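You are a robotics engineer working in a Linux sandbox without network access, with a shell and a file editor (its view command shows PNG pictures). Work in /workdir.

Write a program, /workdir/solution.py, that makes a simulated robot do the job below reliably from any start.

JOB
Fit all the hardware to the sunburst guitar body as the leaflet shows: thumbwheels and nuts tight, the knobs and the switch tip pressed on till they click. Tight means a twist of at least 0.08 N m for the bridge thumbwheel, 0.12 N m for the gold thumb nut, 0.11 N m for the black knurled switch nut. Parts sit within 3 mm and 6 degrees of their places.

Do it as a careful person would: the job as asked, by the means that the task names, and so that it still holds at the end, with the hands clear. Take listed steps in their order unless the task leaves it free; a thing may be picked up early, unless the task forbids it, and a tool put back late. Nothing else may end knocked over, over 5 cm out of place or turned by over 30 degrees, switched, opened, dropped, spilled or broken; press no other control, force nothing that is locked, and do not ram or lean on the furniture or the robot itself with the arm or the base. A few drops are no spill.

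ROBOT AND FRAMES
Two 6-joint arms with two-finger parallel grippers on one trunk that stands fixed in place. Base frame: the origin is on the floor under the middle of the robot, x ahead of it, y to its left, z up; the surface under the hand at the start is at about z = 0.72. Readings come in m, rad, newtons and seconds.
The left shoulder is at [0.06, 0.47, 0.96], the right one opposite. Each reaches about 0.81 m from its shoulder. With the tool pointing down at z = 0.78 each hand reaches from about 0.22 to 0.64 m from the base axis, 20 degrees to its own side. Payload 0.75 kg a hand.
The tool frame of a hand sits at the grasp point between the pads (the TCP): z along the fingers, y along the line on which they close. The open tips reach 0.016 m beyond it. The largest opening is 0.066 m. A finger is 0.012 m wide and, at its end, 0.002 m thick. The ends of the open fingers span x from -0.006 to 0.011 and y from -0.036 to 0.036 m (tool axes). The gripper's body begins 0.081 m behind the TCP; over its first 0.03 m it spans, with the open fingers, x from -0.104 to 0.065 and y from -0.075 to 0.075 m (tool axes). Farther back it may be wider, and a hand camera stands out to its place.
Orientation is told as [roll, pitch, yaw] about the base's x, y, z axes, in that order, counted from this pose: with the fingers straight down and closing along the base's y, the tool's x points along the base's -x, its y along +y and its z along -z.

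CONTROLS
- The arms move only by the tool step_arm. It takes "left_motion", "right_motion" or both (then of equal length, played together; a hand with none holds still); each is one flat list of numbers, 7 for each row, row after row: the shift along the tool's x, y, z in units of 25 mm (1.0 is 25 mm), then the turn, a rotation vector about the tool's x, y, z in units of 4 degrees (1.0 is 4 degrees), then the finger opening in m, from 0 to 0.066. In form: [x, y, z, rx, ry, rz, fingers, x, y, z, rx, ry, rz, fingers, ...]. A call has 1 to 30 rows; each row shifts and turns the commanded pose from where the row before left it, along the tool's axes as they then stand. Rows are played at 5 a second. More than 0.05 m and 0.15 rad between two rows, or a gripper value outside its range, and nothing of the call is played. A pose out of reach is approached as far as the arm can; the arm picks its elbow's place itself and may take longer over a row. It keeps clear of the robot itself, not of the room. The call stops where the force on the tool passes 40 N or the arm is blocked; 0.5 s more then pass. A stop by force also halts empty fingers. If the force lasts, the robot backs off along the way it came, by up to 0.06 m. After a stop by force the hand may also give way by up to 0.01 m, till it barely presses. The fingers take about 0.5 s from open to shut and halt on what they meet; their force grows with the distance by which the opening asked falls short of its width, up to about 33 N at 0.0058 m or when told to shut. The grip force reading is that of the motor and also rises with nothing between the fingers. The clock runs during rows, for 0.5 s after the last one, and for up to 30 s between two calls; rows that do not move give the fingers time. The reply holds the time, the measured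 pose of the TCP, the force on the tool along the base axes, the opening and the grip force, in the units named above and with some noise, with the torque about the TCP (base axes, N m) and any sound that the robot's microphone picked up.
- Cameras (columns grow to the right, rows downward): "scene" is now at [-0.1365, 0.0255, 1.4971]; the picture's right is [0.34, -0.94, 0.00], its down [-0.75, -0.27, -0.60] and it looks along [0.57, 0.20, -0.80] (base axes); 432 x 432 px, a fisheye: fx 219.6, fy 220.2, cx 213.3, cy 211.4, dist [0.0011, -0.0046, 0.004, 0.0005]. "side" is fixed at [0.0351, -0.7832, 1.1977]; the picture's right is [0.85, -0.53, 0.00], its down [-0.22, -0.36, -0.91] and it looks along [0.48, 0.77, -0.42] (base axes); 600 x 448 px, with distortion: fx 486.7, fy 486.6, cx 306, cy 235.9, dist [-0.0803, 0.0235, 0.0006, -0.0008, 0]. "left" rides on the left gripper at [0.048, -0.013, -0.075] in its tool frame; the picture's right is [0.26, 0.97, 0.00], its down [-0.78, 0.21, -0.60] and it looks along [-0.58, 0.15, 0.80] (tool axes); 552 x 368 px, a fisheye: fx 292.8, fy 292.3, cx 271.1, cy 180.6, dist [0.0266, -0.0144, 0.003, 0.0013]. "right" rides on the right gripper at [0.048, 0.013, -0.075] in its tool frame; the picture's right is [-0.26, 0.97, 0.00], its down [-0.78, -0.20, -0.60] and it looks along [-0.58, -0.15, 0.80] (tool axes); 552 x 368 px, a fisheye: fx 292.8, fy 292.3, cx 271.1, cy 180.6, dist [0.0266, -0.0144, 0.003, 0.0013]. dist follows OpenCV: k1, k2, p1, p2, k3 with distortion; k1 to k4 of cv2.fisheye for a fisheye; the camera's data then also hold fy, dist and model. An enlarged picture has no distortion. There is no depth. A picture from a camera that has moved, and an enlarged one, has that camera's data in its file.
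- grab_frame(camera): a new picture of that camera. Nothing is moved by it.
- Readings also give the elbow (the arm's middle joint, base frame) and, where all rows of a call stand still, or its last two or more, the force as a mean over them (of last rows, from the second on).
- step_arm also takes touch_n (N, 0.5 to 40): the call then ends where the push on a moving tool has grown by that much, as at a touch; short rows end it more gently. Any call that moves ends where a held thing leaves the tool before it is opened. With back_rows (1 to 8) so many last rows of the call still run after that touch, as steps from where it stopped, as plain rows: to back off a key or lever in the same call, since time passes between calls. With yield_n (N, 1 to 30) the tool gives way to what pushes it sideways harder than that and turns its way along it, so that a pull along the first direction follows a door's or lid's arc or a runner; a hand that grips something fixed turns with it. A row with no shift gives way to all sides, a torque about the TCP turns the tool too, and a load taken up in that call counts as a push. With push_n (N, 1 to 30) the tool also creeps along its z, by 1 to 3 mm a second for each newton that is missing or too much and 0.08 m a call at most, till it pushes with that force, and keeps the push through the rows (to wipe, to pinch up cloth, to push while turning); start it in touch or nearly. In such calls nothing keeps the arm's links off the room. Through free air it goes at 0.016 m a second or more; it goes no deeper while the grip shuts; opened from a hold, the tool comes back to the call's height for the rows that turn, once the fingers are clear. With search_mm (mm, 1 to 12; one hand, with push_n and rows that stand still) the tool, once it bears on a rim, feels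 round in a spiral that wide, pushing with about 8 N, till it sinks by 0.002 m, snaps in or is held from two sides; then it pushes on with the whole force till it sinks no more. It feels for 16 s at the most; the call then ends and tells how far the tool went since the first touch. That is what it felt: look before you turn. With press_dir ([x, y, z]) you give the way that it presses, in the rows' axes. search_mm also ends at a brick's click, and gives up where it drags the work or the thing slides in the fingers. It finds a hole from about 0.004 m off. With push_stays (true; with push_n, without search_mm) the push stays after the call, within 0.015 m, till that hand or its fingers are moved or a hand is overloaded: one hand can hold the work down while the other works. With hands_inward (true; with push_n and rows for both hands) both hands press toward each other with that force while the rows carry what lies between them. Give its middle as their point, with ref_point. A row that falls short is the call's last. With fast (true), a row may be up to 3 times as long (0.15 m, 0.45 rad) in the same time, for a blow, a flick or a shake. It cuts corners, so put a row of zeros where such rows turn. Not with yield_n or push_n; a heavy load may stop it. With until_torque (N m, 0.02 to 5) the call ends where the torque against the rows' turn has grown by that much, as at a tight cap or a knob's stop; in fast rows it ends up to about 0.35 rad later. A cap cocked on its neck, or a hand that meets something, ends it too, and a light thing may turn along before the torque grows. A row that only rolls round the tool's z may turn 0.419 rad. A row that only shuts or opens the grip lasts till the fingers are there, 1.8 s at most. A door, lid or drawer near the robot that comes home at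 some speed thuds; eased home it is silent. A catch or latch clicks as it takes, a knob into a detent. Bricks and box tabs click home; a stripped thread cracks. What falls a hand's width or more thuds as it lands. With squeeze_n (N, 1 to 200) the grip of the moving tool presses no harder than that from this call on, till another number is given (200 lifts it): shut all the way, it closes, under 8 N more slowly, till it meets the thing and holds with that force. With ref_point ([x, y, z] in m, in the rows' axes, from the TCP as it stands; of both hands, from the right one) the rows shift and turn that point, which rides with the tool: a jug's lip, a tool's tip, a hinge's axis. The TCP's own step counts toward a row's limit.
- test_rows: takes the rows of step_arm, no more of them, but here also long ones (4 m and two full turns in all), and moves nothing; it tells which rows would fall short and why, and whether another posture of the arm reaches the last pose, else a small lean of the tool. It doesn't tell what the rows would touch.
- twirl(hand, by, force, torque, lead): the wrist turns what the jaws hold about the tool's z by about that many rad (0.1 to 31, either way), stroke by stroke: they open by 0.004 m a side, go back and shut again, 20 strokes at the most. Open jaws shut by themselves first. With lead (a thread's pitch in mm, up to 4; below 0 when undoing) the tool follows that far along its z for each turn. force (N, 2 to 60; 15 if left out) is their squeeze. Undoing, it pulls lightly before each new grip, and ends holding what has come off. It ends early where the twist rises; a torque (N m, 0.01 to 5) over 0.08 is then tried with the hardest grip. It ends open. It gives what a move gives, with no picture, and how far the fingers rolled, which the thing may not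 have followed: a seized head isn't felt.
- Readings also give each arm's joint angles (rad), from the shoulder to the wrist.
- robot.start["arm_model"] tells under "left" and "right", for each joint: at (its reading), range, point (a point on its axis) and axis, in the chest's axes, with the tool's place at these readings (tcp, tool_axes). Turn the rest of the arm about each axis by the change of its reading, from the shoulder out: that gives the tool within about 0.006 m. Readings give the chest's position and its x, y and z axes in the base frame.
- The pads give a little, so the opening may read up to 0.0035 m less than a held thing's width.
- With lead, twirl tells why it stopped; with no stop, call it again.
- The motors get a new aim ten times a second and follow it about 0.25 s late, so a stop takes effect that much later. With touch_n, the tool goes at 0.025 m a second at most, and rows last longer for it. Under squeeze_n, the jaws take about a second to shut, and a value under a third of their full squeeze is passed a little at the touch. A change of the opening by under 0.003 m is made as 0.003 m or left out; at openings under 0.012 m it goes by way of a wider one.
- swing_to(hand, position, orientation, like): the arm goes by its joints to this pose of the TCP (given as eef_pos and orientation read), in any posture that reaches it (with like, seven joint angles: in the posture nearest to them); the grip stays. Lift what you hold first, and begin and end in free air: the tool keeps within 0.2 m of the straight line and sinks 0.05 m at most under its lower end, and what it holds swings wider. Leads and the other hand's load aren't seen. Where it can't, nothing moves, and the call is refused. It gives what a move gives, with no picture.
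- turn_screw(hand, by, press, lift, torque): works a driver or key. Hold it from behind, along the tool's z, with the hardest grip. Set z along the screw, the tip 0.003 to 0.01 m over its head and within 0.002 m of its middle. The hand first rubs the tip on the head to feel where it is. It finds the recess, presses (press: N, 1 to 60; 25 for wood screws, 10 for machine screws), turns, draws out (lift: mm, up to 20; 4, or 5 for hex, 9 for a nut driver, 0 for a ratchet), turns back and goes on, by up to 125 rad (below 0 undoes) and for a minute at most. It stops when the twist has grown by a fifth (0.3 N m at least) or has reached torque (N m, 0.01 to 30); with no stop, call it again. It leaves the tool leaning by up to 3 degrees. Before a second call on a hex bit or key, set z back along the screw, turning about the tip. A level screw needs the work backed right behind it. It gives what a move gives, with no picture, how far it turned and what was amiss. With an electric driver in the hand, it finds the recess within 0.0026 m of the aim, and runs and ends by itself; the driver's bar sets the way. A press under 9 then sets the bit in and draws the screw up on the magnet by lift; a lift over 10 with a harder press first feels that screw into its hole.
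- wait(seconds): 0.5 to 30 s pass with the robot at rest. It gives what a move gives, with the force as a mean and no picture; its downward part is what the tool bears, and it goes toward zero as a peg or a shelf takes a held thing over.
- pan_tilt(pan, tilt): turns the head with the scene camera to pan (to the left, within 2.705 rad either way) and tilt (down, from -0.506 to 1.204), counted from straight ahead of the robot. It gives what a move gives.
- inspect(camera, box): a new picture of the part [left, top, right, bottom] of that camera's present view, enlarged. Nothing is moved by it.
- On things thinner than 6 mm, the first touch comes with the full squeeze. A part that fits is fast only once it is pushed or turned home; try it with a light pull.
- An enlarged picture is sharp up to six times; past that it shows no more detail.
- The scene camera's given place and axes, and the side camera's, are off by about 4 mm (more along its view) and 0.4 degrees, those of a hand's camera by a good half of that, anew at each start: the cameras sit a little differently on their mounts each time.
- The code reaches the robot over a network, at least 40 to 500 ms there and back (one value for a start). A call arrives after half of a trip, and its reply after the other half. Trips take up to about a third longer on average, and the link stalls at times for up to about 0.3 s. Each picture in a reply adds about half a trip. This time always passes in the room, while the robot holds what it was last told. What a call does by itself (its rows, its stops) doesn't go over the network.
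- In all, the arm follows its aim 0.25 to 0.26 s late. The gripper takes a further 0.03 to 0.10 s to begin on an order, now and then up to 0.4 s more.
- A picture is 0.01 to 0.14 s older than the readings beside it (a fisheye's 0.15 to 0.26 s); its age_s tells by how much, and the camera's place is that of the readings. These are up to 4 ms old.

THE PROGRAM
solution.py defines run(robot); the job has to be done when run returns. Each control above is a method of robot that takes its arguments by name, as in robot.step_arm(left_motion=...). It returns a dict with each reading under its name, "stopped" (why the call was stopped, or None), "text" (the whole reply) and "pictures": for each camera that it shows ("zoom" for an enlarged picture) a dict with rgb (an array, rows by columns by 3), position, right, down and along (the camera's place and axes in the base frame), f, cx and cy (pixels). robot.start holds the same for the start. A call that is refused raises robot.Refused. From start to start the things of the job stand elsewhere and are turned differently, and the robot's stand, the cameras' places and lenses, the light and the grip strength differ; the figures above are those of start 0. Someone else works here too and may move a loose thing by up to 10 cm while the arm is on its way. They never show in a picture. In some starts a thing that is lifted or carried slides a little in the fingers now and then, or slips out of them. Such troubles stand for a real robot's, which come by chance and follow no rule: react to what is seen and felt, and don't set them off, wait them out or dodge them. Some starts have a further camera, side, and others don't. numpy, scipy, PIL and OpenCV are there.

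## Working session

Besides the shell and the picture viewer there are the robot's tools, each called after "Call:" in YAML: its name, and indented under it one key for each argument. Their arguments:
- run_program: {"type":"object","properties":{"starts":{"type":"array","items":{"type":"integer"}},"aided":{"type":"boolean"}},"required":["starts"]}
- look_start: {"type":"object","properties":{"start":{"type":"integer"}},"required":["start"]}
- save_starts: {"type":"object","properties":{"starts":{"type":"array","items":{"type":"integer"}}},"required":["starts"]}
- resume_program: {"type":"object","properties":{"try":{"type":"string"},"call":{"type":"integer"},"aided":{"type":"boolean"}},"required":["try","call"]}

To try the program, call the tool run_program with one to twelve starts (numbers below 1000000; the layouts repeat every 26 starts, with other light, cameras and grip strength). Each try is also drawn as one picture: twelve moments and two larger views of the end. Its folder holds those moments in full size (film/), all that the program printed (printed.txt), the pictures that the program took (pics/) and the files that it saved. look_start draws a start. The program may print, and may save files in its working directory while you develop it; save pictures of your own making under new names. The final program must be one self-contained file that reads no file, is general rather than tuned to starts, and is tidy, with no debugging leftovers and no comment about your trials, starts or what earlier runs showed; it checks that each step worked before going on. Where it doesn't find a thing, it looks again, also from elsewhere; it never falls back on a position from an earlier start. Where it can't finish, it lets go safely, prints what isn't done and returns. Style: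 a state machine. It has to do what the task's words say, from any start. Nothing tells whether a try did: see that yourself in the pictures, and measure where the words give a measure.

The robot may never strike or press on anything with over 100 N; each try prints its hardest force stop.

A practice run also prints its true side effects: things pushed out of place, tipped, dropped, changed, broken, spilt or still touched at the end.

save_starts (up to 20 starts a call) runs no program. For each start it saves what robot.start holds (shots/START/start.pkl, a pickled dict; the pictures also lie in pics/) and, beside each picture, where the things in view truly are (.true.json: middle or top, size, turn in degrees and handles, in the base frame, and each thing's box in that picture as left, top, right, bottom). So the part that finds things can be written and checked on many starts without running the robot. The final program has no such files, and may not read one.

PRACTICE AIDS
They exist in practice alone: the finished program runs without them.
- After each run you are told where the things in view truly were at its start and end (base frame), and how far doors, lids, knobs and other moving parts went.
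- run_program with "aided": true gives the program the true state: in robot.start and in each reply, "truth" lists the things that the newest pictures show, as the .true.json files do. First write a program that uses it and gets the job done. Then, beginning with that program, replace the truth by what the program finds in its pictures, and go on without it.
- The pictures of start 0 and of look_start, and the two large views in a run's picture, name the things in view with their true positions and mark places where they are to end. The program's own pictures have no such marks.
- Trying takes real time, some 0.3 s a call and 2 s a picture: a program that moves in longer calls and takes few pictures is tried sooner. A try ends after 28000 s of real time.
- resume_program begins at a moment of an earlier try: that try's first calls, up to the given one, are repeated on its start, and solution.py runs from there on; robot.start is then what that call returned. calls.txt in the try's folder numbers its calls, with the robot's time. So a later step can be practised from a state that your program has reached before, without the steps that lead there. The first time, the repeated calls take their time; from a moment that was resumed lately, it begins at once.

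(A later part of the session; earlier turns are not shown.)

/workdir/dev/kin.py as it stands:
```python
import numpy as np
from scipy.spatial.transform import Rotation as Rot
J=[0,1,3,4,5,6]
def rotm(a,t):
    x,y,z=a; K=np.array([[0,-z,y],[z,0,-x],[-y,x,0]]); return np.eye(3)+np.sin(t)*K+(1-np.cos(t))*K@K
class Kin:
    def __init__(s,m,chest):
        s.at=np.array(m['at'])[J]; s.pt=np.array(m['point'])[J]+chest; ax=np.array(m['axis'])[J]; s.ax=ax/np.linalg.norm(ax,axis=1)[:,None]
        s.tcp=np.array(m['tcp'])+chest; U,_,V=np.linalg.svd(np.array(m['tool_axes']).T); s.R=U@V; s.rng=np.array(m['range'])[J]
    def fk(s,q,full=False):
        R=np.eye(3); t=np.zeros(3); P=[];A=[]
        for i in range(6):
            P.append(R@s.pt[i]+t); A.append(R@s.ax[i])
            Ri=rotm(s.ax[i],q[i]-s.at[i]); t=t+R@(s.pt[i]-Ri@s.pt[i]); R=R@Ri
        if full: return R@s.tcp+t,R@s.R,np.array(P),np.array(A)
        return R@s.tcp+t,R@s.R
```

Call:
run_program:
  starts: [28,29,32,39,35,33,30,38,61,56,27,36]

```text
start 28: the program ran to its end; ended at 660 s after 426 calls; force stops 0; side effects: none; picture: runs/019_start28/film.png
truly, at the start (base frame, m): cream twin-coil pickup middle [0.394, 0.211, 0.742], turned -151.0 degrees; pickup ring middle [0.54, 0.318, 0.733], turned -90.0 degrees; black twin-coil pickup middle [0.27, 0.254, 0.742], turned 106.0 degrees; pickup ring middle [0.425, 0.318, 0.733], turned -90.0 degrees; narrow copper coil middle [0.333, 0.256, 0.742], turned -2.0 degrees; white coil cover middle [0.544, 0.225, 0.736], turned 113.0 degrees; six-saddle bridge middle [0.52, -0.39, 0.736], turned -90.0 degrees; gold tailpiece middle [0.52, -0.465, 0.735], turned -90.0 degrees; cream switch washer middle [0.335, -0.355, 0.738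], turned -90.0 degrees; barrel jack middle [0.519, -0.528, 0.743], turned -130.0 degrees; bridge thumbwheel middle [0.445, -0.355, 0.732], turned 134.0 degrees; gold thumb nut middle [0.492, -0.422, 0.735], turned -46.0 degrees; bridge thumbwheel middle [0.297, -0.416, 0.732], turned 76.0 degrees; gold thumb nut middle [0.474, -0.513, 0.735], turned -119.0 degrees; amber speed knob middle [0.336, -0.405, 0.736], turned -10.0 degrees; amber speed knob middle [0.23, -0.4, 0.727], turned -10.0 degrees
truly, at the end (base frame, m): cream twin-coil pickup middle [0.394, 0.211, 0.742], turned -150.0 degrees; pickup ring middle [0.54, 0.318, 0.733], turned -90.0 degrees; black twin-coil pickup middle [0.27, 0.254, 0.742], turned 106.0 degrees; pickup ring middle [0.425, 0.318, 0.733], turned -90.0 degrees; narrow copper coil middle [0.333, 0.256, 0.742], turned -2.0 degrees; white coil cover middle [0.544, 0.225, 0.736], turned 113.0 degrees; six-saddle bridge middle [0.52, -0.39, 0.736], turned -90.0 degrees; gold tailpiece middle [0.52, -0.465, 0.735], turned -90.0 degrees; cream switch washer middle [0.508, -0.169, 0.775], turned -96.0 degrees; barrel jack middle [0.519, -0.528, 0.743], turned -130.0 degrees; bridge thumbwheel middle [0.445, -0.355, 0.732], turned 135.0 degrees; gold thumb nut middle [0.492, -0.422, 0.735], turned -46.0 degrees; bridge thumbwheel middle [0.297, -0.416, 0.732], turned 76.0 degrees; gold thumb nut middle [0.474, -0.513, 0.735], turned -119.0 degrees; amber speed knob middle [0.336, -0.405, 0.736], turned -10.0 degrees; amber speed knob middle [0.23, -0.4, 0.727], turned -10.0 degrees
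Fitted: washer
Fitted: switch nut
switch tip: the body is not seen
switch tip: the part does not find its seat
switch tip: the part does not find its seat
switch tip: the part does not find its seat
switch tip: the part does not find its seat
Fitted: switch tip
All the hardware is fitted.

start 29: the program ran to its end; ended at 805 s after 570 calls; force stops 0; side effects: none; picture: runs/019_start29/film.png
truly, at the start (base frame, m): cream twin-coil pickup middle [0.429, 0.526, 0.742], turned 88.0 degrees; pickup ring middle [0.607, 0.512, 0.733], turned -177.0 degrees; black twin-coil pickup middle [0.505, 0.419, 0.742], turned 50.0 degrees; pickup ring middle [0.525, 0.518, 0.733], turned -90.0 degrees; narrow copper coil middle [0.404, 0.393, 0.742], turned 82.0 degrees; white coil cover middle [0.356, 0.493, 0.736], turned -19.0 degrees; six-saddle bridge middle [0.62, -0.19, 0.736], turned -90.0 degrees; gold tailpiece middle [0.634, -0.271, 0.735], turned -81.0 degrees; cream switch washer middle [0.435, -0.155, 0.738], turned -90.0 degrees; barrel jack middle [0.468, -0.28, 0.743], turned -170.0 degrees; bridge thumbwheel middle [0.611, -0.151, 0.732], turned 114.0 degrees; gold thumb nut middle [0.464, -0.243, 0.735], turned -177.0 degrees; bridge thumbwheel middle [0.585, -0.224, 0.732], turned -160.0 degrees; gold thumb nut middle [0.358, -0.305, 0.735], turned -137.0 degrees; amber speed knob middle [0.385, -0.155, 0.736], turned -90.0 degrees; amber speed knob middle [0.539, -0.174, 0.736], turned -133.0 degrees
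truly, at the end (base frame, m): cream twin-coil pickup middle [0.429, 0.526, 0.742], turned 88.0 degrees; pickup ring middle [0.607, 0.512, 0.733], turned -177.0 degrees; black twin-coil pickup middle [0.505, 0.419, 0.742], turned 50.0 degrees; pickup ring middle [0.525, 0.518, 0.733], turned -90.0 degrees; narrow copper coil middle [0.404, 0.393, 0.742], turned 82.0 degrees; white coil cover middle [0.356, 0.493, 0.736], turned -19.0 degrees; six-saddle bridge middle [0.62, -0.19, 0.736], turned -90.0 degrees; gold tailpiece middle [0.634, -0.271, 0.735], turned -81.0 degrees; cream switch washer middle [0.56, 0.042, 0.775], turned 123.0 degrees; barrel jack middle [0.468, -0.28, 0.743], turned -170.0 degrees; bridge thumbwheel middle [0.611, -0.151, 0.732], turned 114.0 degrees; gold thumb nut middle [0.464, -0.243, 0.735], turned -177.0 degrees; bridge thumbwheel middle [0.585, -0.224, 0.732], turned -160.0 degrees; gold thumb nut middle [0.358, -0.305, 0.735], turned -137.0 degrees; amber speed knob middle [0.385, -0.155, 0.736], turned -90.0 degrees; amber speed knob middle [0.539, -0.174, 0.736], turned -133.0 degrees
Fitted: washer
Fitted: switch nut
switch tip: the part does not find its seat
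switch tip: the part does not find its seat
switch tip: the part is not seen in the fingers
time up

start 32: the program ran to its end; ended at 1255 s after 500 calls; force stops 0; side effects: none; picture: runs/019_start32/film.png
truly, at the start (base frame, m): cream twin-coil pickup middle [0.618, 0.382, 0.742], turned -69.0 degrees; pickup ring middle [0.572, 0.46, 0.733], turned 79.0 degrees; black twin-coil pickup middle [0.525, 0.385, 0.742], turned -90.0 degrees; pickup ring middle [0.458, 0.48, 0.733], turned -11.0 degrees; narrow copper coil middle [0.366, 0.366, 0.742], turned -106.0 degrees; white coil cover middle [0.389, 0.45, 0.736], turned 8.0 degrees; six-saddle bridge middle [0.62, -0.24, 0.736], turned -90.0 degrees; gold tailpiece middle [0.638, -0.321, 0.735], turned -30.0 degrees; cream switch washer middle [0.435, -0.205, 0.738], turned -90.0 degrees; barrel jack middle [0.548, -0.344, 0.743], turned -79.0 degrees; bridge thumbwheel middle [0.466, -0.249, 0.732], turned 171.0 degrees; gold thumb nut middle [0.341, -0.224, 0.726], turned 48.0 degrees; bridge thumbwheel middle [0.492, -0.286, 0.732], turned -177.0 degrees; gold thumb nut middle [0.503, -0.357, 0.735], turned 35.0 degrees; amber speed knob middle [0.582, -0.199, 0.736], turned -174.0 degrees; amber speed knob middle [0.402, -0.264, 0.736], turned -57.0 degrees
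truly, at the end (base frame, m): cream twin-coil pickup middle [0.618, 0.382, 0.742], turned -69.0 degrees; pickup ring middle [0.572, 0.46, 0.733], turned 79.0 degrees; black twin-coil pickup middle [0.525, 0.385, 0.742], turned -90.0 degrees; pickup ring middle [0.458, 0.48, 0.733], turned -11.0 degrees; narrow copper coil middle [0.366, 0.366, 0.742], turned -106.0 degrees; white coil cover middle [0.389, 0.45, 0.736], turned 8.0 degrees; six-saddle bridge middle [0.62, -0.24, 0.736], turned -90.0 degrees; gold tailpiece middle [0.638, -0.321, 0.735], turned -30.0 degrees; cream switch washer middle [0.614, -0.012, 0.775], turned -20.0 degrees; barrel jack middle [0.548, -0.344, 0.743], turned -79.0 degrees; bridge thumbwheel middle [0.466, -0.249, 0.732], turned 171.0 degrees; gold thumb nut middle [0.341, -0.224, 0.726], turned 48.0 degrees; bridge thumbwheel middle [0.492, -0.286, 0.732], turned -177.0 degrees; gold thumb nut middle [0.503, -0.357, 0.735], turned 35.0 degrees; amber speed knob middle [0.582, -0.199, 0.736], turned -174.0 degrees; amber speed knob middle [0.4, -0.257, 0.736], turned -58.0 degrees
Fitted: washer
switch nut: stopped in row 6 (right hand): the held thing left the tool; the commanded pose is now the measured one
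Not done: switch nut, switch tip
switch tip: the fingers do not get round the part
Not done: switch tip
All the hardware is fitted.

start 39: the program ran to its end; ended at 693 s after 396 calls; force stops 0; side effects: none; picture: runs/019_start39/film.png
truly, at the start (base frame, m): cream twin-coil pickup middle [0.563, 0.253, 0.742], turned -126.0 degrees; pickup ring middle [0.59, 0.368, 0.733], turned -90.0 degrees; black twin-coil pickup middle [0.452, 0.296, 0.742], turned 75.0 degrees; pickup ring middle [0.475, 0.368, 0.733], turned -90.0 degrees; narrow copper coil middle [0.323, 0.283, 0.742], turned 69.0 degrees; white coil cover middle [0.336, 0.386, 0.736], turned 43.0 degrees; six-saddle bridge middle [0.592, -0.327, 0.736], turned -88.0 degrees; gold tailpiece middle [0.57, -0.415, 0.735], turned -90.0 degrees; cream switch washer middle [0.385, -0.305, 0.738], turned -90.0 degrees; barrel jack middle [0.419, -0.494, 0.729], turned 167.0 degrees; bridge thumbwheel middle [0.373, -0.342, 0.732], turned 161.0 degrees; gold thumb nut middle [0.599, -0.362, 0.735], turned 103.0 degrees; bridge thumbwheel middle [0.287, -0.385, 0.723], turned -81.0 degrees; gold thumb nut middle [0.474, -0.445, 0.735], turned -42.0 degrees; amber speed knob middle [0.528, -0.37, 0.736], turned 87.0 degrees; amber speed knob middle [0.335, -0.401, 0.736], turned -90.0 degrees
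truly, at the end (base frame, m): cream twin-coil pickup middle [0.563, 0.253, 0.742], turned -126.0 degrees; pickup ring middle [0.59, 0.368, 0.733], turned -90.0 degrees; black twin-coil pickup middle [0.452, 0.296, 0.742], turned 75.0 degrees; pickup ring middle [0.475, 0.368, 0.733], turned -90.0 degrees; narrow copper coil middle [0.323, 0.283, 0.742], turned 69.0 degrees; white coil cover middle [0.336, 0.386, 0.736], turned 44.0 degrees; six-saddle bridge middle [0.592, -0.327, 0.736], turned -88.0 degrees; gold tailpiece middle [0.57, -0.415, 0.735], turned -90.0 degrees; cream switch washer middle [0.56, -0.116, 0.775], turned -147.0 degrees; barrel jack middle [0.419, -0.495, 0.729], turned 167.0 degrees; bridge thumbwheel middle [0.373, -0.342, 0.732], turned 161.0 degrees; gold thumb nut middle [0.599, -0.362, 0.735], turned 103.0 degrees; bridge thumbwheel middle [0.287, -0.385, 0.723], turned -81.0 degrees; gold thumb nut middle [0.474, -0.445, 0.735], turned -42.0 degrees; amber speed knob middle [0.386, 0.024, 0.784], turned 175.0 degrees; amber speed knob middle [0.382, 0.094, 0.784], turned -139.0 degrees
washer: stopped in row 7 (right hand): the held thing left the tool; the commanded pose is now the measured one
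Fitted: washer
switch tip: the part does not find its seat
switch tip: the part does not find its seat
Fitted: switch tip
Fitted: amber knob
Fitted: amber knob
All the hardware is fitted.

start 35: the program ran to its end; ended at 697 s after 465 calls; force stops 0; side effects: gt tip is still touched; picture: runs/019_start35/film.png
truly, at the start (base frame, m): cream twin-coil pickup middle [0.677, 0.264, 0.742], turned 146.0 degrees; pickup ring middle [0.69, 0.368, 0.733], turned -90.0 degrees; black twin-coil pickup middle [0.521, 0.263, 0.742], turned 156.0 degrees; pickup ring middle [0.534, 0.385, 0.733], turned 60.0 degrees; narrow copper coil middle [0.432, 0.252, 0.742], turned 96.0 degrees; white coil cover middle [0.419, 0.368, 0.736], turned -179.0 degrees; six-saddle bridge middle [0.67, -0.34, 0.736], turned -90.0 degrees; gold tailpiece middle [0.699, -0.397, 0.735], turned 126.0 degrees; cream switch washer middle [0.485, -0.305, 0.738], turned -90.0 degrees; barrel jack middle [0.585, -0.448, 0.743], turned -69.0 degrees; bridge thumbwheel middle [0.715, -0.298, 0.732], turned -97.0 degrees; gold thumb nut middle [0.424, -0.319, 0.735], turned -9.0 degrees; bridge thumbwheel middle [0.636, -0.3, 0.732], turned 24.0 degrees; gold thumb nut middle [0.665, -0.479, 0.735], turned -18.0 degrees; amber speed knob middle [0.496, -0.373, 0.736], turned 70.0 degrees; amber speed knob middle [0.439, -0.375, 0.736], turned 162.0 degrees
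truly, at the end (base frame, m): cream twin-coil pickup middle [0.677, 0.264, 0.742], turned 146.0 degrees; pickup ring middle [0.69, 0.368, 0.733], turned -90.0 degrees; black twin-coil pickup middle [0.521, 0.263, 0.742], turned 156.0 degrees; pickup ring middle [0.534, 0.385, 0.733], turned 60.0 degrees; narrow copper coil middle [0.432, 0.252, 0.742], turned 96.0 degrees; white coil cover middle [0.419, 0.368, 0.736], turned -179.0 degrees; six-saddle bridge middle [0.67, -0.34, 0.736], turned -90.0 degrees; gold tailpiece middle [0.699, -0.397, 0.735], turned 126.0 degrees; cream switch washer middle [0.485, -0.305, 0.738], turned -90.0 degrees; barrel jack middle [0.585, -0.448, 0.743], turned -69.0 degrees; bridge thumbwheel middle [0.715, -0.298, 0.732], turned -97.0 degrees; gold thumb nut middle [0.424, -0.319, 0.735], turned -9.0 degrees; bridge thumbwheel middle [0.636, -0.3, 0.732], turned 24.0 degrees; gold thumb nut middle [0.665, -0.479, 0.735], turned -17.0 degrees; amber speed knob middle [0.496, -0.373, 0.736], turned 70.0 degrees; amber speed knob middle [0.439, -0.375, 0.736], turned 162.0 degrees
switch tip: the part does not find its seat
switch tip: the part does not find its seat
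switch tip: the part does not find its seat
switch tip: the part does not find its seat
switch tip: the part does not find its seat
switch tip: the part does not find its seat
switch tip: the part does not find its seat
switch tip: the part does not find its seat
switch tip: the part does not find its seat
switch tip: the part does not find its seat
time up

start 33: the program ran to its end; ended at 1025 s after 546 calls; force stops 3, the hardest at 46 N; side effects: gt lock0 is still touched; picture: runs/019_start33/film.png
truly, at the start (base frame, m): cream twin-coil pickup middle [0.54, 0.285, 0.742], turned -90.0 degrees; pickup ring middle [0.54, 0.368, 0.733], turned -90.0 degrees; black twin-coil pickup middle [0.425, 0.285, 0.742], turned -90.0 degrees; pickup ring middle [0.416, 0.386, 0.733], turned 152.0 degrees; narrow copper coil middle [0.337, 0.285, 0.742], turned -120.0 degrees; white coil cover middle [0.255, 0.295, 0.736], turned -35.0 degrees; six-saddle bridge middle [0.434, -0.415, 0.736], turned -12.0 degrees; gold tailpiece middle [0.52, -0.415, 0.735], turned -90.0 degrees; cream switch washer middle [0.335, -0.305, 0.738], turned -90.0 degrees; barrel jack middle [0.525, -0.459, 0.743], turned -81.0 degrees; bridge thumbwheel middle [0.24, -0.296, 0.723], turned 127.0 degrees; gold thumb nut middle [0.241, -0.393, 0.726], turned -74.0 degrees; bridge thumbwheel middle [0.539, -0.35, 0.732], turned -10.0 degrees; gold thumb nut middle [0.479, -0.462, 0.735], turned 166.0 degrees; amber speed knob middle [0.285, -0.305, 0.736], turned -90.0 degrees; amber speed knob middle [0.285, -0.401, 0.736], turned -90.0 degrees
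truly, at the end (base frame, m): cream twin-coil pickup middle [0.541, 0.284, 0.742], turned -90.0 degrees; pickup ring middle [0.541, 0.367, 0.733], turned -90.0 degrees; black twin-coil pickup middle [0.426, 0.284, 0.742], turned -90.0 degrees; pickup ring middle [0.417, 0.385, 0.733], turned 152.0 degrees; narrow copper coil middle [0.338, 0.284, 0.742], turned -120.0 degrees; white coil cover middle [0.256, 0.294, 0.736], turned -35.0 degrees; six-saddle bridge middle [0.435, -0.416, 0.736], turned -12.0 degrees; gold tailpiece middle [0.431, 0.125, 0.783], turned -91.0 degrees; cream switch washer middle [0.336, -0.306, 0.738], turned -90.0 degrees; barrel jack middle [0.525, -0.46, 0.743], turned -81.0 degrees; bridge thumbwheel middle [0.24, -0.296, 0.723], turned 127.0 degrees; gold thumb nut middle [0.471, 0.124, 0.796], turned 68.0 degrees; bridge thumbwheel middle [0.547, -0.285, 0.732], turned -50.0 degrees; gold thumb nut middle [0.389, 0.125, 0.795], turned 48.0 degrees; amber speed knob middle [0.286, -0.306, 0.736], turned -90.0 degrees; amber speed knob middle [0.286, -0.402, 0.736], turned -90.0 degrees
tailpiece: stopped in row 9 (right hand): the held thing left the tool; the commanded pose is now the measured one
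tailpiece: stopped in row 6 (right hand): the held thing left the tool; the commanded pose is now the measured one
Fitted: tailpiece
thumb nut: the part does not find its seat
thumb nut: row 1 steps farther than a row can; nothing moved
Fitted: thumb nut
thumb nut: stopped in row 2 (right hand): the force on the tool passed its limit at 40 N (the readings are from after the stop); the commanded pose is now the measured one
thumb nut: stopped in row 3 (right hand): the force on the tool passed its limit at 46 N (the readings are from after the stop); the commanded pose is now the measured one
thumb nut: stopped in row 3 (right hand): the force on the tool passed its limit at 46 N (the readings are from after the stop); the commanded pose is now the measured one
thumb nut: row 1 steps farther than a row can; nothing moved
time up

start 30: the program ran to its end; ended at 848 s after 578 calls; force stops 0; side effects: none; picture: runs/019_start30/film.png
truly, at the start (base frame, m): cream twin-coil pickup middle [0.687, 0.208, 0.742], turned 76.0 degrees; pickup ring middle [0.69, 0.318, 0.733], turned -90.0 degrees; black twin-coil pickup middle [0.534, 0.24, 0.742], turned 3.0 degrees; pickup ring middle [0.575, 0.318, 0.733], turned -90.0 degrees; narrow copper coil middle [0.461, 0.211, 0.742], turned 92.0 degrees; white coil cover middle [0.445, 0.334, 0.736], turned -113.0 degrees; six-saddle bridge middle [0.623, -0.367, 0.736], turned -94.0 degrees; gold tailpiece middle [0.67, -0.465, 0.735], turned -90.0 degrees; cream switch washer middle [0.485, -0.355, 0.738], turned -90.0 degrees; barrel jack middle [0.664, -0.521, 0.743], turned 175.0 degrees; bridge thumbwheel middle [0.638, -0.429, 0.732], turned -29.0 degrees; gold thumb nut middle [0.452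, -0.415, 0.735], turned 13.0 degrees; bridge thumbwheel middle [0.696, -0.363, 0.732], turned -122.0 degrees; gold thumb nut middle [0.578, -0.493, 0.735], turned -92.0 degrees; amber speed knob middle [0.392, -0.354, 0.732], turned 68.0 degrees; amber speed knob middle [0.457, -0.456, 0.736], turned -29.0 degrees
truly, at the end (base frame, m): cream twin-coil pickup middle [0.688, 0.207, 0.742], turned 76.0 degrees; pickup ring middle [0.691, 0.317, 0.733], turned -90.0 degrees; black twin-coil pickup middle [0.535, 0.239, 0.742], turned 3.0 degrees; pickup ring middle [0.576, 0.317, 0.733], turned -90.0 degrees; narrow copper coil middle [0.462, 0.21, 0.742], turned 92.0 degrees; white coil cover middle [0.446, 0.333, 0.736], turned -113.0 degrees; six-saddle bridge middle [0.623, -0.368, 0.736], turned -94.0 degrees; gold tailpiece middle [0.566, 0.076, 0.783], turned -88.0 degrees; cream switch washer middle [0.485, -0.356, 0.738], turned -90.0 degrees; barrel jack middle [0.664, -0.522, 0.743], turned 175.0 degrees; bridge thumbwheel middle [0.638, -0.43, 0.732], turned -29.0 degrees; gold thumb nut middle [0.525, 0.074, 0.795], turned 92.0 degrees; bridge thumbwheel middle [0.696, -0.364, 0.732], turned -122.0 degrees; gold thumb nut middle [0.607, 0.078, 0.795], turned 4.0 degrees; amber speed knob middle [0.391, -0.354, 0.732], turned 70.0 degrees; amber speed knob middle [0.457, -0.457, 0.736], turned -29.0 degrees
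Fitted: tailpiece
Fitted: thumb nut
thumb nut: the fingers do not get round the part
Fitted: thumb nut
All the hardware is fitted.

start 38: the program ran to its end; ended at 794 s after 425 calls; force stops 0; side effects: none; picture: runs/019_start38/film.png
truly, at the start (base frame, m): cream twin-coil pickup middle [0.613, 0.291, 0.742], turned -149.0 degrees; pickup ring middle [0.64, 0.368, 0.733], turned -90.0 degrees; black twin-coil pickup middle [0.478, 0.264, 0.742], turned 166.0 degrees; pickup ring middle [0.471, 0.363, 0.733], turned 64.0 degrees; narrow copper coil middle [0.369, 0.275, 0.742], turned 14.0 degrees; white coil cover middle [0.38, 0.37, 0.736], turned 8.0 degrees; six-saddle bridge middle [0.659, -0.318, 0.736], turned 74.0 degrees; gold tailpiece middle [0.658, -0.38, 0.735], turned 115.0 degrees; cream switch washer middle [0.435, -0.305, 0.738], turned -90.0 degrees; barrel jack middle [0.539, -0.495, 0.729], turned -163.0 degrees; bridge thumbwheel middle [0.399, -0.355, 0.732], turned -16.0 degrees; gold thumb nut middle [0.462, -0.421, 0.735], turned 99.0 degrees; bridge thumbwheel middle [0.339, -0.333, 0.723], turned 38.0 degrees; gold thumb nut middle [0.621, -0.448, 0.735], turned -64.0 degrees; amber speed knob middle [0.385, -0.305, 0.736], turned -90.0 degrees; amber speed knob middle [0.332, -0.421, 0.727], turned 14.0 degrees
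truly, at the end (base frame, m): cream twin-coil pickup middle [0.613, 0.291, 0.742], turned -149.0 degrees; pickup ring middle [0.64, 0.368, 0.733], turned -90.0 degrees; black twin-coil pickup middle [0.478, 0.264, 0.742], turned 166.0 degrees; pickup ring middle [0.471, 0.363, 0.733], turned 64.0 degrees; narrow copper coil middle [0.369, 0.275, 0.742], turned 14.0 degrees; white coil cover middle [0.38, 0.37, 0.736], turned 8.0 degrees; six-saddle bridge middle [0.517, 0.082, 0.789], turned 92.0 degrees; gold tailpiece middle [0.658, -0.38, 0.735], turned 115.0 degrees; cream switch washer middle [0.435, -0.305, 0.738], turned -90.0 degrees; barrel jack middle [0.539, -0.495, 0.729], turned -163.0 degrees; bridge thumbwheel middle [0.554, 0.084, 0.779], turned 77.0 degrees; gold thumb nut middle [0.462, -0.421, 0.735], turned 99.0 degrees; bridge thumbwheel middle [0.48, 0.081, 0.779], turned -158.0 degrees; gold thumb nut middle [0.621, -0.448, 0.735], turned -64.0 degrees; amber speed knob middle [0.385, -0.305, 0.736], turned -90.0 degrees; amber speed knob middle [0.332, -0.421, 0.727], turned 14.0 degrees
Fitted: thumbwheel
Fitted: thumbwheel
Fitted: bridge
All the hardware is fitted.

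start 61: the program ran to its end; ended at 1250 s after 626 calls; force stops 0; side effects: none; picture: runs/019_start61/film.png
truly, at the start (base frame, m): cream twin-coil pickup middle [0.677, 0.264, 0.742], turned 146.0 degrees; pickup ring middle [0.69, 0.368, 0.733], turned -90.0 degrees; black twin-coil pickup middle [0.521, 0.263, 0.742], turned 156.0 degrees; pickup ring middle [0.534, 0.385, 0.733], turned 60.0 degrees; narrow copper coil middle [0.432, 0.252, 0.742], turned 95.0 degrees; white coil cover middle [0.419, 0.368, 0.736], turned -179.0 degrees; six-saddle bridge middle [0.67, -0.34, 0.736], turned -90.0 degrees; gold tailpiece middle [0.699, -0.397, 0.735], turned 126.0 degrees; cream switch washer middle [0.485, -0.305, 0.738], turned -90.0 degrees; barrel jack middle [0.585, -0.448, 0.743], turned -70.0 degrees; bridge thumbwheel middle [0.715, -0.298, 0.732], turned -97.0 degrees; gold thumb nut middle [0.424, -0.319, 0.735], turned -9.0 degrees; bridge thumbwheel middle [0.636, -0.3, 0.732], turned 24.0 degrees; gold thumb nut middle [0.665, -0.479, 0.735], turned -18.0 degrees; amber speed knob middle [0.496, -0.373, 0.736], turned 70.0 degrees; amber speed knob middle [0.439, -0.375, 0.736], turned 162.0 degrees
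truly, at the end (base frame, m): cream twin-coil pickup middle [0.677, 0.264, 0.742], turned 146.0 degrees; pickup ring middle [0.69, 0.368, 0.733], turned -90.0 degrees; black twin-coil pickup middle [0.521, 0.263, 0.742], turned 156.0 degrees; pickup ring middle [0.534, 0.385, 0.733], turned 60.0 degrees; narrow copper coil middle [0.432, 0.252, 0.742], turned 95.0 degrees; white coil cover middle [0.419, 0.368, 0.736], turned -179.0 degrees; six-saddle bridge middle [0.67, -0.34, 0.736], turned -90.0 degrees; gold tailpiece middle [0.699, -0.397, 0.735], turned 126.0 degrees; cream switch washer middle [0.485, -0.305, 0.738], turned -90.0 degrees; barrel jack middle [0.585, -0.448, 0.743], turned -70.0 degrees; bridge thumbwheel middle [0.51, 0.089, 0.779], turned 27.0 degrees; gold thumb nut middle [0.424, -0.319, 0.735], turned -9.0 degrees; bridge thumbwheel middle [0.583, 0.097, 0.779], turned 79.0 degrees; gold thumb nut middle [0.665, -0.479, 0.735], turned -18.0 degrees; amber speed knob middle [0.496, -0.373, 0.736], turned 70.0 degrees; amber speed knob middle [0.439, -0.375, 0.736], turned 162.0 degrees
thumbwheel: the fingers do not get round the part
thumbwheel: the fingers do not get round the part
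thumbwheel: row 1 steps farther than a row can; nothing moved
thumbwheel: the part has left the fingers
thumbwheel: stopped in row 8 (left hand): the held thing left the tool; the commanded pose is now the measured one
Not done: thumbwheel, thumbwheel, bridge
Fitted: thumbwheel
time up

start 56: the program ran to its end; ended at 914 s after 646 calls; force stops 0; side effects: none; picture: runs/019_start56/film.png
truly, at the start (base frame, m): cream twin-coil pickup middle [0.687, 0.208, 0.742], turned 76.0 degrees; pickup ring middle [0.69, 0.318, 0.733], turned -90.0 degrees; black twin-coil pickup middle [0.534, 0.24, 0.742], turned 3.0 degrees; pickup ring middle [0.575, 0.318, 0.733], turned -90.0 degrees; narrow copper coil middle [0.461, 0.211, 0.742], turned 92.0 degrees; white coil cover middle [0.445, 0.334, 0.736], turned -113.0 degrees; six-saddle bridge middle [0.623, -0.367, 0.736], turned -94.0 degrees; gold tailpiece middle [0.67, -0.465, 0.735], turned -90.0 degrees; cream switch washer middle [0.485, -0.355, 0.738], turned -90.0 degrees; barrel jack middle [0.664, -0.521, 0.743], turned 175.0 degrees; bridge thumbwheel middle [0.638, -0.429, 0.732], turned -29.0 degrees; gold thumb nut middle [0.452, -0.415, 0.735], turned 13.0 degrees; bridge thumbwheel middle [0.696, -0.363, 0.732], turned -122.0 degrees; gold thumb nut middle [0.578, -0.493, 0.735], turned -92.0 degrees; amber speed knob middle [0.392, -0.354, 0.732], turned 68.0 degrees; amber speed knob middle [0.457, -0.456, 0.736], turned -29.0 degrees
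truly, at the end (base frame, m): cream twin-coil pickup middle [0.576, -0.124, 0.773], turned 90.0 degrees; pickup ring middle [0.576, -0.031, 0.778], turned -90.0 degrees; black twin-coil pickup middle [0.426, 0.275, 0.742], turned 180.0 degrees; pickup ring middle [0.577, -0.123, 0.778], turned 90.0 degrees; narrow copper coil middle [0.576, -0.078, 0.773], turned 90.0 degrees; white coil cover middle [0.576, -0.077, 0.782], turned 91.0 degrees; six-saddle bridge middle [0.623, -0.367, 0.736], turned -94.0 degrees; gold tailpiece middle [0.67, -0.465, 0.735], turned -90.0 degrees; cream switch washer middle [0.485, -0.355, 0.738], turned -90.0 degrees; barrel jack middle [0.664, -0.521, 0.743], turned 175.0 degrees; bridge thumbwheel middle [0.638, -0.429, 0.732], turned -29.0 degrees; gold thumb nut middle [0.452, -0.415, 0.735], turned 13.0 degrees; bridge thumbwheel middle [0.696, -0.363, 0.732], turned -122.0 degrees; gold thumb nut middle [0.578, -0.493, 0.735], turned -92.0 degrees; amber speed knob middle [0.391, -0.354, 0.732], turned 69.0 degrees; amber speed knob middle [0.457, -0.456, 0.736], turned -29.0 degrees
Not done: black pickup, copper coil, cream pickup, pickup ring, pickup ring, coil cover
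Fitted: copper coil
Fitted: cream pickup
Fitted: pickup ring
Fitted: pickup ring
Fitted: coil cover
All the hardware is fitted.

start 27: the program ran to its end; ended at 902 s after 417 calls; force stops 0; side effects: none; picture: runs/019_start27/film.png
truly, at the start (base frame, m): cream twin-coil pickup middle [0.334, 0.363, 0.742], turned 132.0 degrees; pickup ring middle [0.59, 0.468, 0.733], turned -90.0 degrees; black twin-coil pickup middle [0.475, 0.385, 0.742], turned -90.0 degrees; pickup ring middle [0.384, 0.478, 0.733], turned 179.0 degrees; narrow copper coil middle [0.413, 0.379, 0.742], turned -171.0 degrees; white coil cover middle [0.308, 0.476, 0.736], turned -150.0 degrees; six-saddle bridge middle [0.618, -0.245, 0.736], turned 26.0 degrees; gold tailpiece middle [0.57, -0.315, 0.735], turned -90.0 degrees; cream switch washer middle [0.385, -0.205, 0.738], turned -90.0 degrees; barrel jack middle [0.385, -0.349, 0.743], turned -90.0 degrees; bridge thumbwheel middle [0.546, -0.205, 0.732], turned 104.0 degrees; gold thumb nut middle [0.41, -0.303, 0.735], turned -7.0 degrees; bridge thumbwheel middle [0.422, -0.219, 0.732], turned 31.0 degrees; gold thumb nut middle [0.59, -0.369, 0.735], turned 125.0 degrees; amber speed knob middle [0.476, -0.285, 0.736], turned -155.0 degrees; amber speed knob middle [0.291, -0.269, 0.733], turned 90.0 degrees
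truly, at the end (base frame, m): cream twin-coil pickup middle [0.475, 0.03, 0.773], turned 90.0 degrees; pickup ring middle [0.59, 0.468, 0.733], turned -90.0 degrees; black twin-coil pickup middle [0.475, 0.385, 0.742], turned -90.0 degrees; pickup ring middle [0.384, 0.478, 0.733], turned 179.0 degrees; narrow copper coil middle [0.404, 0.401, 0.737], turned 43.0 degrees; white coil cover middle [0.475, 0.077, 0.781], turned -90.0 degrees; six-saddle bridge middle [0.618, -0.245, 0.736], turned 26.0 degrees; gold tailpiece middle [0.57, -0.315, 0.735], turned -90.0 degrees; cream switch washer middle [0.385, -0.205, 0.738], turned -90.0 degrees; barrel jack middle [0.385, -0.349, 0.743], turned -90.0 degrees; bridge thumbwheel middle [0.546, -0.205, 0.732], turned 104.0 degrees; gold thumb nut middle [0.41, -0.303, 0.735], turned -7.0 degrees; bridge thumbwheel middle [0.422, -0.219, 0.732], turned 31.0 degrees; gold thumb nut middle [0.59, -0.369, 0.735], turned 125.0 degrees; amber speed knob middle [0.476, -0.285, 0.736], turned -155.0 degrees; amber speed knob middle [0.291, -0.269, 0.733], turned 90.0 degrees
copper coil: dev drop
Not done: copper coil, coil cover, cream pickup
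coil cover: dev drop
Fitted: coil cover
cream pickup: dev drop
Fitted: cream pickup
All the hardware is fitted.

start 36: the program ran to its end; ended at 598 s after 347 calls; force stops 0; side effects: none; picture: runs/019_start36/film.png
truly, at the start (base frame, m): cream twin-coil pickup middle [0.516, 0.392, 0.742], turned -91.0 degrees; pickup ring middle [0.54, 0.468, 0.733], turned -90.0 degrees; black twin-coil pickup middle [0.398, 0.362, 0.742], turned -81.0 degrees; pickup ring middle [0.403, 0.47, 0.733], turned 166.0 degrees; narrow copper coil middle [0.323, 0.407, 0.742], turned 174.0 degrees; white coil cover middle [0.267, 0.379, 0.736], turned 42.0 degrees; six-saddle bridge middle [0.483, -0.262, 0.736], turned -112.0 degrees; gold tailpiece middle [0.52, -0.315, 0.735], turned -90.0 degrees; cream switch washer middle [0.335, -0.205, 0.738], turned -90.0 degrees; barrel jack middle [0.337, -0.366, 0.743], turned -168.0 degrees; bridge thumbwheel middle [0.409, -0.251, 0.732], turned 102.0 degrees; gold thumb nut middle [0.238, -0.265, 0.726], turned -126.0 degrees; bridge thumbwheel middle [0.447, -0.208, 0.732], turned -12.0 degrees; gold thumb nut middle [0.299, -0.333, 0.735], turned -27.0 degrees; amber speed knob middle [0.285, -0.205, 0.736], turned -90.0 degrees; amber speed knob middle [0.229, -0.199, 0.732], turned -88.0 degrees
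truly, at the end (base frame, m): cream twin-coil pickup middle [0.516, 0.392, 0.742], turned -91.0 degrees; pickup ring middle [0.54, 0.468, 0.733], turned -90.0 degrees; black twin-coil pickup middle [0.398, 0.362, 0.742], turned -81.0 degrees; pickup ring middle [0.403, 0.47, 0.733], turned 166.0 degrees; narrow copper coil middle [0.323, 0.407, 0.742], turned 174.0 degrees; white coil cover middle [0.267, 0.379, 0.736], turned 42.0 degrees; six-saddle bridge middle [0.483, -0.262, 0.736], turned -112.0 degrees; gold tailpiece middle [0.52, -0.315, 0.735], turned -90.0 degrees; cream switch washer middle [0.335, -0.205, 0.738], turned -90.0 degrees; barrel jack middle [0.333, 0.26, 0.77], turned -144.0 degrees; bridge thumbwheel middle [0.409, -0.251, 0.732], turned 102.0 degrees; gold thumb nut middle [0.238, -0.265, 0.726], turned -126.0 degrees; bridge thumbwheel middle [0.447, -0.208, 0.732], turned -12.0 degrees; gold thumb nut middle [0.299, -0.333, 0.735], turned -27.0 degrees; amber speed knob middle [0.335, 0.122, 0.784], turned -130.0 degrees; amber speed knob middle [0.229, -0.199, 0.732], turned -88.0 degrees
amber knob: dev drop
Fitted: amber knob
black knob: dev drop
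Fitted: black knob
jack: dev drop
Fitted: jack
All the hardware is fitted.
```

```bash
cd /workdir; for s in 28 39; do echo == $s; sed -n '/STATE INSERT switch tip/,/STATE NEXT/p' runs/019_start$s/log.txt | grep -v -e update -e ^picture | sed 's/  */ /g' | cut -c1-150 > /tmp/tip$s.txt; wc -l /tmp/tip$s.txt; done; head -40 /tmp/tip39.txt; echo ...; tail -42 /tmp/tip39.txt
```

```text
== 28
189 /tmp/tip28.txt
== 39
131 /tmp/tip39.txt
STATE INSERT switch tip tries 1 real 863 cpu 54 pic 74
R t 319 rows 34 miss [ -1.5 -0.9 -2.4 -10.4 0.2 8.1] F [-5.9 -6.2 1.5] Mz 0.15 gap 8.7 grip 26.1 
R t 320 rows 34 miss [-0.3 -1.9 -4.7 -9.9 4.9 1.4] F [-5.4 -6.6 1.1] Mz 0.05 gap 8.7 grip 25.4 
R t 322 rows 2 miss [-0.4 0.7 0.6 -1.5 -0.5 -0.1] F [-5.4 -5.8 1.5] Mz -0.11 gap 8.7 grip 25.5 
STATUS xyz [ 0.6 0.6 44.1] axis [ 0.2 -0.1] yaw -14.9 q 0.765
R t 324 rows 5 miss [ 1.2 1.1 2.6 2.2 -3.6 2.1] F [-1. -0.2 2.2] Mz -0.16 gap 8.7 grip 26.3 
STATUS xyz [ 1.1 1.1 32.6] axis [-0.1 -0.2] yaw -14.9 q 0.758
R t 327 rows 6 miss [-0.5 0.5 0.1 3.1 -1.9 2.2] F [-0.6 0.8 2.5] Mz -0.09 gap 8.7 grip 26.1 
STATUS xyz [-0.6 0.5 25.5] axis [-0.1 -0.2] yaw -14.9 q 0.698
R t 332 rows 20 touch [ 1.6 1.9 5.5 1.5 -12.9 5.4] F [-2. 1.1 8. ] Mz -0.20 gap 8.7 grip 25.8 
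STATUS xyz [ 1.8 2. 24.3] axis [-0.7 -0.1] yaw -14.7 q 0.76
R t 335 rows 6 miss [-0.9 0. -1.2 -5.6 4.9 0.6] F [ 1.4 1.1 -1.9] Mz 0.14 gap 8.7 grip 25.6 
STATUS xyz [-1. -0.1 24.4] axis [0.3 0.3] yaw -15 q 0.611
R t 340 rows 20 touch [ 0.9 -0.9 5.1 -0.9 -10.3 -6.1] F [-4.5 -3.1 7.4] Mz -0.20 gap 8.7 grip 25.8 
STATUS xyz [ 1.1 -0.9 23.4] axis [-0.5 -0.1] yaw -15.4 q 0.542
R t 343 rows 6 miss [ 0.1 -1.2 -1.2 -2. -2.6 -0.7] F [ 7.3 7.2 -4.2] Mz 0.12 gap 8.7 grip 25.9 
STATUS xyz [ 0.2 -1.1 24.5] axis [-0.1 -0. ] yaw -15 q 0.523
R t 348 rows 20 touch [ 1.7 -0.6 5.7 -2. -5.9 -7.3] F [-7.6 -6.7 8. ] Mz -0.08 gap 8.7 grip 25.5 
STATUS xyz [ 2. -0.6 23.3] axis [-0.2 0.1] yaw -15.4 q 0.46
R t 351 rows 6 miss [ 1.5 -1. -1.9 -0.9 -1.5 -3.2] F [ 5. 5. -3.7] Mz 0.15 gap 8.7 grip 25.5 
STATUS xyz [ 1.6 -0.9 23.6] axis [0.1 0.1] yaw -15.2 q 0.467
R t 356 rows 19 touch [ 1.6 -0.9 5.9 2.2 -3.3 1.6] F [-3. -4.5 4.3] Mz -0.13 gap 8.7 grip 26 
STATUS xyz [ 1.6 -0.8 22.3] axis [-0.1 -0.1] yaw -14.9 q 0.48
R t 359 rows 7 miss [-0.6 -0.9 -0.7 1. 3.1 -3.4] F [ 3.8 2.8 -2.5] Mz 0.10 gap 8.7 grip 25.3 
STATUS xyz [-0.6 -1. 24.8] axis [0.2 0. ] yaw -15.2 q 0.504
R t 365 rows 20 touch [ 0.4 2. 7.6 0.2 -12.2 7. ] F [-1.2 0.3 7.4] Mz -0.20 gap 8.7 grip 26.4 
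STATUS xyz [ 0.5 2. 23.8] axis [-0.6 -0. ] yaw -14.6 q 0.529
R t 367 rows 7 miss [-1.4 0.4 -1.3 0.1 0.4 -0.5] F [ 3.7 2.6 -3.7] Mz 0.14 gap 8.7 grip 26.3 
STATUS xyz [-1.2 0.4 24.5] axis [-0. -0.1] yaw -15 q 0.496
R t 373 rows 20 touch [ 0.9 3.9 8.3 4.5 -13.4 12. ] F [-5.3 -2.2 6.9] Mz -0.08 gap 8.7 grip 25.8 
STATUS xyz [ 1.1 4.1 23.8] axis [-0.7 -0.3] yaw -14.3 q 0.552
MISHAP INSERT the part does not find its seat
STATE RECOVER switch tip tries 2 real 1145 cpu 56 pic 89
R t 375 rows 7 miss [-0.4 1.1 0.3 -2.3 1.8 7.6] F [ 2.3 1.8 -4. ] Mz 0.10 gap 8.7 grip 26.2 
STATE CARRY switch tip tries 2 real 1162 cpu 56.2 pic 91
STATUS xyz [ 1.1 4.9 54.2] axis [-0.7 -0.2] yaw -13.9 q 0.518
HELD 8.7 [ -0. -0.2 0.6 4.1 -22.6 4. ] 0.518
WAY goal 6.96 0 [ 86.2 -90.9 14. ]
STATE INSERT switch tip tries 2 real 1167 cpu 56.4 pic 92
R t 384 rows 44 miss [-0. 2.1 2.8 4.9 -5.9 4.2] F [3.6 2.5 0.8] Mz 0.08 gap 8.7 grip 26 
...
LYING switch tip body True 1 [ 0. 0.5 0.8 3.1 -3.4 -0.2]
R t 480 rows 6 miss [ 0.8 0.1 0.5 -0.7 2.9 -4.6] F [-0.1 0.6 1.5] Mz -0.06 gap 21.8 grip 0.1 
grasp miss [0.8 0.3 8.2]
R t 482 rows 3 miss [ 1.2 -0.5 0.1 3.2 -0.8 -2.3] F [0.9 0.4 2.3] Mz -0.04 gap 21.8 grip 0 
grasp miss [ 1.3 -0.5 0.5]
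R t 484 rows 2 touch [ 0.5 0.4 -1. 5.6 -3. 0.7] F [-1. -0.6 4.4] Mz -0.03 gap 9 grip 26.5 
R t 486 rows 6 miss [-0.7 -2.4 -5. -7.9 3.8 4.8] F [-0.7 -0.1 -4.2] Mz 0.01 gap 9 grip 25.9 
STATE CARRY switch tip tries 4 real 1584 cpu 59 pic 116
STATUS xyz [-185.5 98.5 24.6] axis [0.3 0.5] yaw 60.2 q 0.925
HELD 9 [ 0. 0. 0.2 -0.2 13.6 0.1] 0.925
WAY goal 0.802 0 [ 86.2 -90.9 14. ]
STATE INSERT switch tip tries 4 real 1586 cpu 59.1 pic 117
R t 489 rows 10 miss [-3.7 2.1 1.9 11.5 5.9 -3.9] F [-8.1 -5.6 0.3] Mz 0.03 gap 9 grip 25.9 
R t 490 rows 2 miss [ 0.6 0.5 -0.5 -0.9 3.5 2.7] F [-8.2 -6.8 0.9] Mz -0.05 gap 9 grip 26 
STATUS xyz [-0.2 0.8 42. ] axis [ 0.2 -0.2] yaw 30 q 0.872
R t 493 rows 5 miss [ 1.3 1.2 -0.1 0.5 3.2 1.2] F [-4.6 -2.9 1.5] Mz -0.02 gap 9 grip 25.9 
STATUS xyz [ 1.2 1.2 30.1] axis [ 0.1 -0.1] yaw 30.1 q 0.879
R t 496 rows 5 miss [ 2.3 1. 1.7 5. -5.3 2.8] F [1.6 1. 2.2] Mz -0.01 gap 9 grip 26 
STATUS xyz [ 2.4 1. 27.5] axis [-0.4 -0.3] yaw 30.2 q 0.843
R t 502 rows 22 touch [ 0. -0.4 2.3 1.1 -6. -0.8] F [-2. -1.1 3.6] Mz -0.01 gap 9 grip 26 
STATUS xyz [-0.1 -0.3 20.7] axis [-0.3 -0.2] yaw 30 q 0.412
R t 503 rows 2 touch [-0.1 -0.3 4. 2.8 -5.3 -7.3] F [-5.8 -3. 5.5] Mz -0.04 gap 9 grip 26.2 
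STATUS xyz [ 0. -0.2 20.5] axis [-0.3 -0.2] yaw 29.6 q 0.398
R t 505 rows 2 touch [-0.1 0. 6.2 2.4 -6. -5.8] F [-3.9 -2.3 9.9] Mz -0.01 gap 9 grip 26.3 
STATUS xyz [ 0. -0. 19.9] axis [-0.3 -0.2] yaw 29.7 q 0.401
R t 507 rows 2 touch [ 0. -0. 6.3 2.3 -5.5 -4.2] F [-10.6 -7. 11. ] Mz -0.02 gap 9 grip 25.4 
STATUS xyz [ 0.2 -0.1 18.2] axis [-0.3 -0.1] yaw 29.8 q 0.446
STATE PRESS switch tip tries 4 real 1675 cpu 60.3 pic 125
R t 509 rows 3 touch [ 2.9 1.5 6.1 6.8 -14.7 -5.1] F [-0.9 -0.8 5.3] Mz 0.03 gap 9 grip 26.2 
R t 510 rows 3 touch [ 6.1 2.7 11.6 17.1 -27.8 -6.3] F [ 9.4 5.9 10.8] Mz -0.02 gap 9 grip 25.3 
R t 512 rows 3 touch [ 8. 3.5 16.1 22.9 -38.8 -6.3] F [11.3 8. 8.2] Mz -0.03 gap 9 grip 26 
R t 513 rows 3 touch [ 11.4 4.9 21.2 34.1 -53.7 -8.6] F [14.1 9.7 12.3] Mz -0.02 gap 9 grip 26.3 
R t 515 rows 3 touch [ 13.9 5.6 26. 41.1 -62.9 -11. ] F [ 4.8 3.2 13. ] Mz -0.02 gap 9 grip 26.4 
R t 516 rows 3 touch [ 16.1 6.7 30.3 49.2 -72.6 -15.3] F [ 7.7 4.4 15.3] Mz -0.01 gap 9 grip 25.8 
R t 518 rows 3 touch [ 17.6 7.1 31.3 47.3 -76.6 -8.9] F [ 9.9 7. 14.4] Mz -0.01 gap 9 grip 25.3 heard: snap
R t 520 rows 5 touch [-0.2 -0.1 0.4 -1.6 -7.6 0.3] F [ 7.1 5.8 -4.6] Mz 0.03 gap 8.7 grip 25.9 
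STATE RELEASE switch tip tries 4 real 1728 cpu 60.4 pic 125
R t 521 rows 1 touch [ 0.8 -1.6 0.7 -2.1 -6.6 -3.6] F [ 4.5 2.9 -2.9] Mz 0.02 gap 15.7 grip 0.1 
R t 523 rows 6 miss [-0.6 -1.6 -3.9 -5.7 4.1 -3.5] F [ 1.1 1.7 -3.3] Mz -0.03 gap 15.7 grip 0.1 
STATE CHECK switch tip tries 4 real 1734 cpu 60.4 pic 125
CHECK switch tip seen True q 0.781 xyz [ 0.2 0.1 13.9] axis [-2.7 -2.9] yaw 29.8 fastened True
STATE NEXT switch tip tries 4 real 1739 cpu 60.5 pic 127
```

```bash
cd /workdir; cat dev/lag.py | head -70; ls runs | head -60 | tr '\n' ' '; head -50 dev/exp2.py
```

```text
import pickle,sys
from kin import *
from base0 import rpy2R
np.set_printoptions(precision=1,suppress=True,linewidth=200,sign=' ',floatmode='fixed')
def jerr(k,l,h):
    r=l['r']; q=np.array(r[h+'_joint angles'])[J]; p,R,P,A=k.fk(q,True); Jm=np.vstack([np.cross(A,p-P).T,A.T])
    e=np.r_[l['cmd'][0]-r[h+'_eef_pos'],Rot.from_matrix(l['cmd'][1]@rpy2R(r[h+'_orientation']).T).as_rotvec()]
    return q,np.linalg.solve(Jm,e),e
d=pickle.load(open('../runs/010_start0/data.pkl','rb')); k=Kin(d['start']['arm_model']['left'],np.array([0,0,.96])); q0=None
for l in d['log']:
    q,dq,e=jerr(k,l,'left'); q0=q if q0 is None else q0
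    print(l['tag'],'%.1f'%l['r']['clock'],'dq',np.round((q-q0)*1000).astype(int),'lag',np.round(dq*1000).astype(int),'err',-e[:3]*1000,np.array(l['r']['left_contact_force'])); q0=q
for s in (0,1,2,10):
  d=pickle.load(open(f'../runs/008_start{s}/data.pkl','rb'))
  for h in ('left','right'):
    k=Kin(d['start']['arm_model'][h],np.array([0,0,.96])); X=[jerr(k,l,h) for l in d['log'] if l['hand']==h]
    q=np.array([x[0] for x in X]); L=np.array([x[1] for x in X])[1:]*1000; D=np.diff(q,axis=0)
    print(s,h,' | '.join('%5.1f(%.1f) %5.1f(%.1f)'%(np.median(L[D[:,j]>0,j]),np.std(L[D[:,j]>0,j]),np.median(L[D[:,j]<0,j]),np.std(L[D[:,j]<0,j])) for j in range(6)))
002_start1 003_start0 004_start0 005_start0 007_start0 008_start0 008_start1 008_start10 008_start2 009_start0 010_start0 011_start0 011_start10 012_start1 012_start10 013_start1 013_start10 014_start111 014_start33 014_start59 014_start7 014_start85 015_start11 015_start35 016_start10 016_start59 016_start7 017_start0 017_start1 017_start10 017_start12 017_start13 017_start2 017_start3 017_start4 017_start6 017_start7 017_start8 017_start9 018_start0 018_start1 018_start10 018_start13 018_start2 018_start6 018_start7 018_start8 019_start27 019_start28 019_start29 019_start30 019_start32 019_start33 019_start35 019_start36 019_start38 019_start39 019_start56 019_start61 def insert(move,part,xy,entry,final):
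    arm,world=move.arm,move.arm.world; place=inv(world.body())@move.end; place[2,3]=0
    goal=lambda z: holding(part,raised(world.body()@place,z*MM))
    pts=lambda: np.vstack([corners(world,part),ball(carry(world.body(),np.array([*xy,0])*MM),.02)])
    see=lambda tag: (look(arm,pts(),HELD),status(world,part,place,tag))[1]/MM
    travel(arm,goal(entry+20)); look(arm); see('hover')
    arm.go(goal(entry+7),.006,rest=1); see('near')
    for k in range(6):
        arm.go(goal(entry+2.2),.003,rest=1); see('ready')
        arm.go(goal(entry-2.2),.0015,rest=1,touching=True); z=see('peck')
        if z<entry-1.2: break
        arm.play(wiggle(arm,goal(entry-2.2),1.6*MM,12),rest=1,touching=True); z=see('wiggle')
        if z<entry-1.2 or part.kind.name=='thumb nut': break
    if final<entry-3:
        arm.go(goal((z+final)/2),.003,rest=1,touching=True); see('half')
        arm.go(goal(final),.003,rest=1,touching=True); see('down')
    return place,pts
def leave(arm,part,place,pts):
    world=arm.world; arm.grip(part.kind.grip_width+7*MM)
    world.track(part,spread(np.array([.5,.5,2]),1),'body')
    arm.go(raised(arm.tool(),HOVER),.012,rest=1); look(arm); look(arm,pts(),(spread(.1,.1),spread(np.array([1,1,5]),3),spread(5,10))); status(world,part,place,'left'); part.fitted=True
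def screw(move,part,place,pts,B,n,over=3):
    arm,world=move.arm,move.arm.world; grasp=move.grasp; total=0; gap=part.kind.grip_width+8*MM
    upright=-grasp[2,2]>.98; per=3 if upright else 1; stops=0
    z=(inv(world.body())@world.pose_of(part))[2,3]
    def at(b,dz=0): return pose(rot_z(b),carry(world.body(),np.r_[place[:2,3],z+dz]))@grasp
    seq=lambda B:np.r_[B[per:-1:per],B[-1]]
    for i in range(n):
        if i:
            arm.go(at(B[0]),.003); arm.grip(0.)
        else: grasp=inv(part.local)
        stop=arm.play([arm.joints_for(at(b,-(1.5 if i==0 else .3)*MM)) for b in seq(B)],touching=True,fast=upright,**({'until_torque':.2} if stops<2 else {}))
        done=wrap(B[0]-heading(arm.tool()@inv(grasp))-3)+3; total+=done; stops+=bool(stop); grasp=move.grasp
        arm.grip(gap); Bk=B[B>B[0]-done+.02][::-1]
        if i==0: world.track(part,spread(.1,.1),'body'); part.local=raised(place,z)
        arm.play([arm.joints_for(at(b,.5*MM)) for b in seq(np.r_[Bk[:1],Bk,B[0]])],rest=1,fast=upright)
        part.local=raised(place,z); world.track(part,spread(np.array([.15,.15,1.2]),.3))
        ok=look(arm,pts(),(spread(.01,.01),spread(np.array([.3,.3,3]),1))); z=part.local[2,3]
        trace('STROKE',i,'turned %.0f total %.2f'%(done/DEG,total/2/math.pi),'ok',ok,'xyz %.2f %.2f %.2f'%tuple((part.local[:3,3]-place[:3,3])*1e3),'stop',bool(stop))
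        stops+=stops>=2
        if stops>=2+over: break
```

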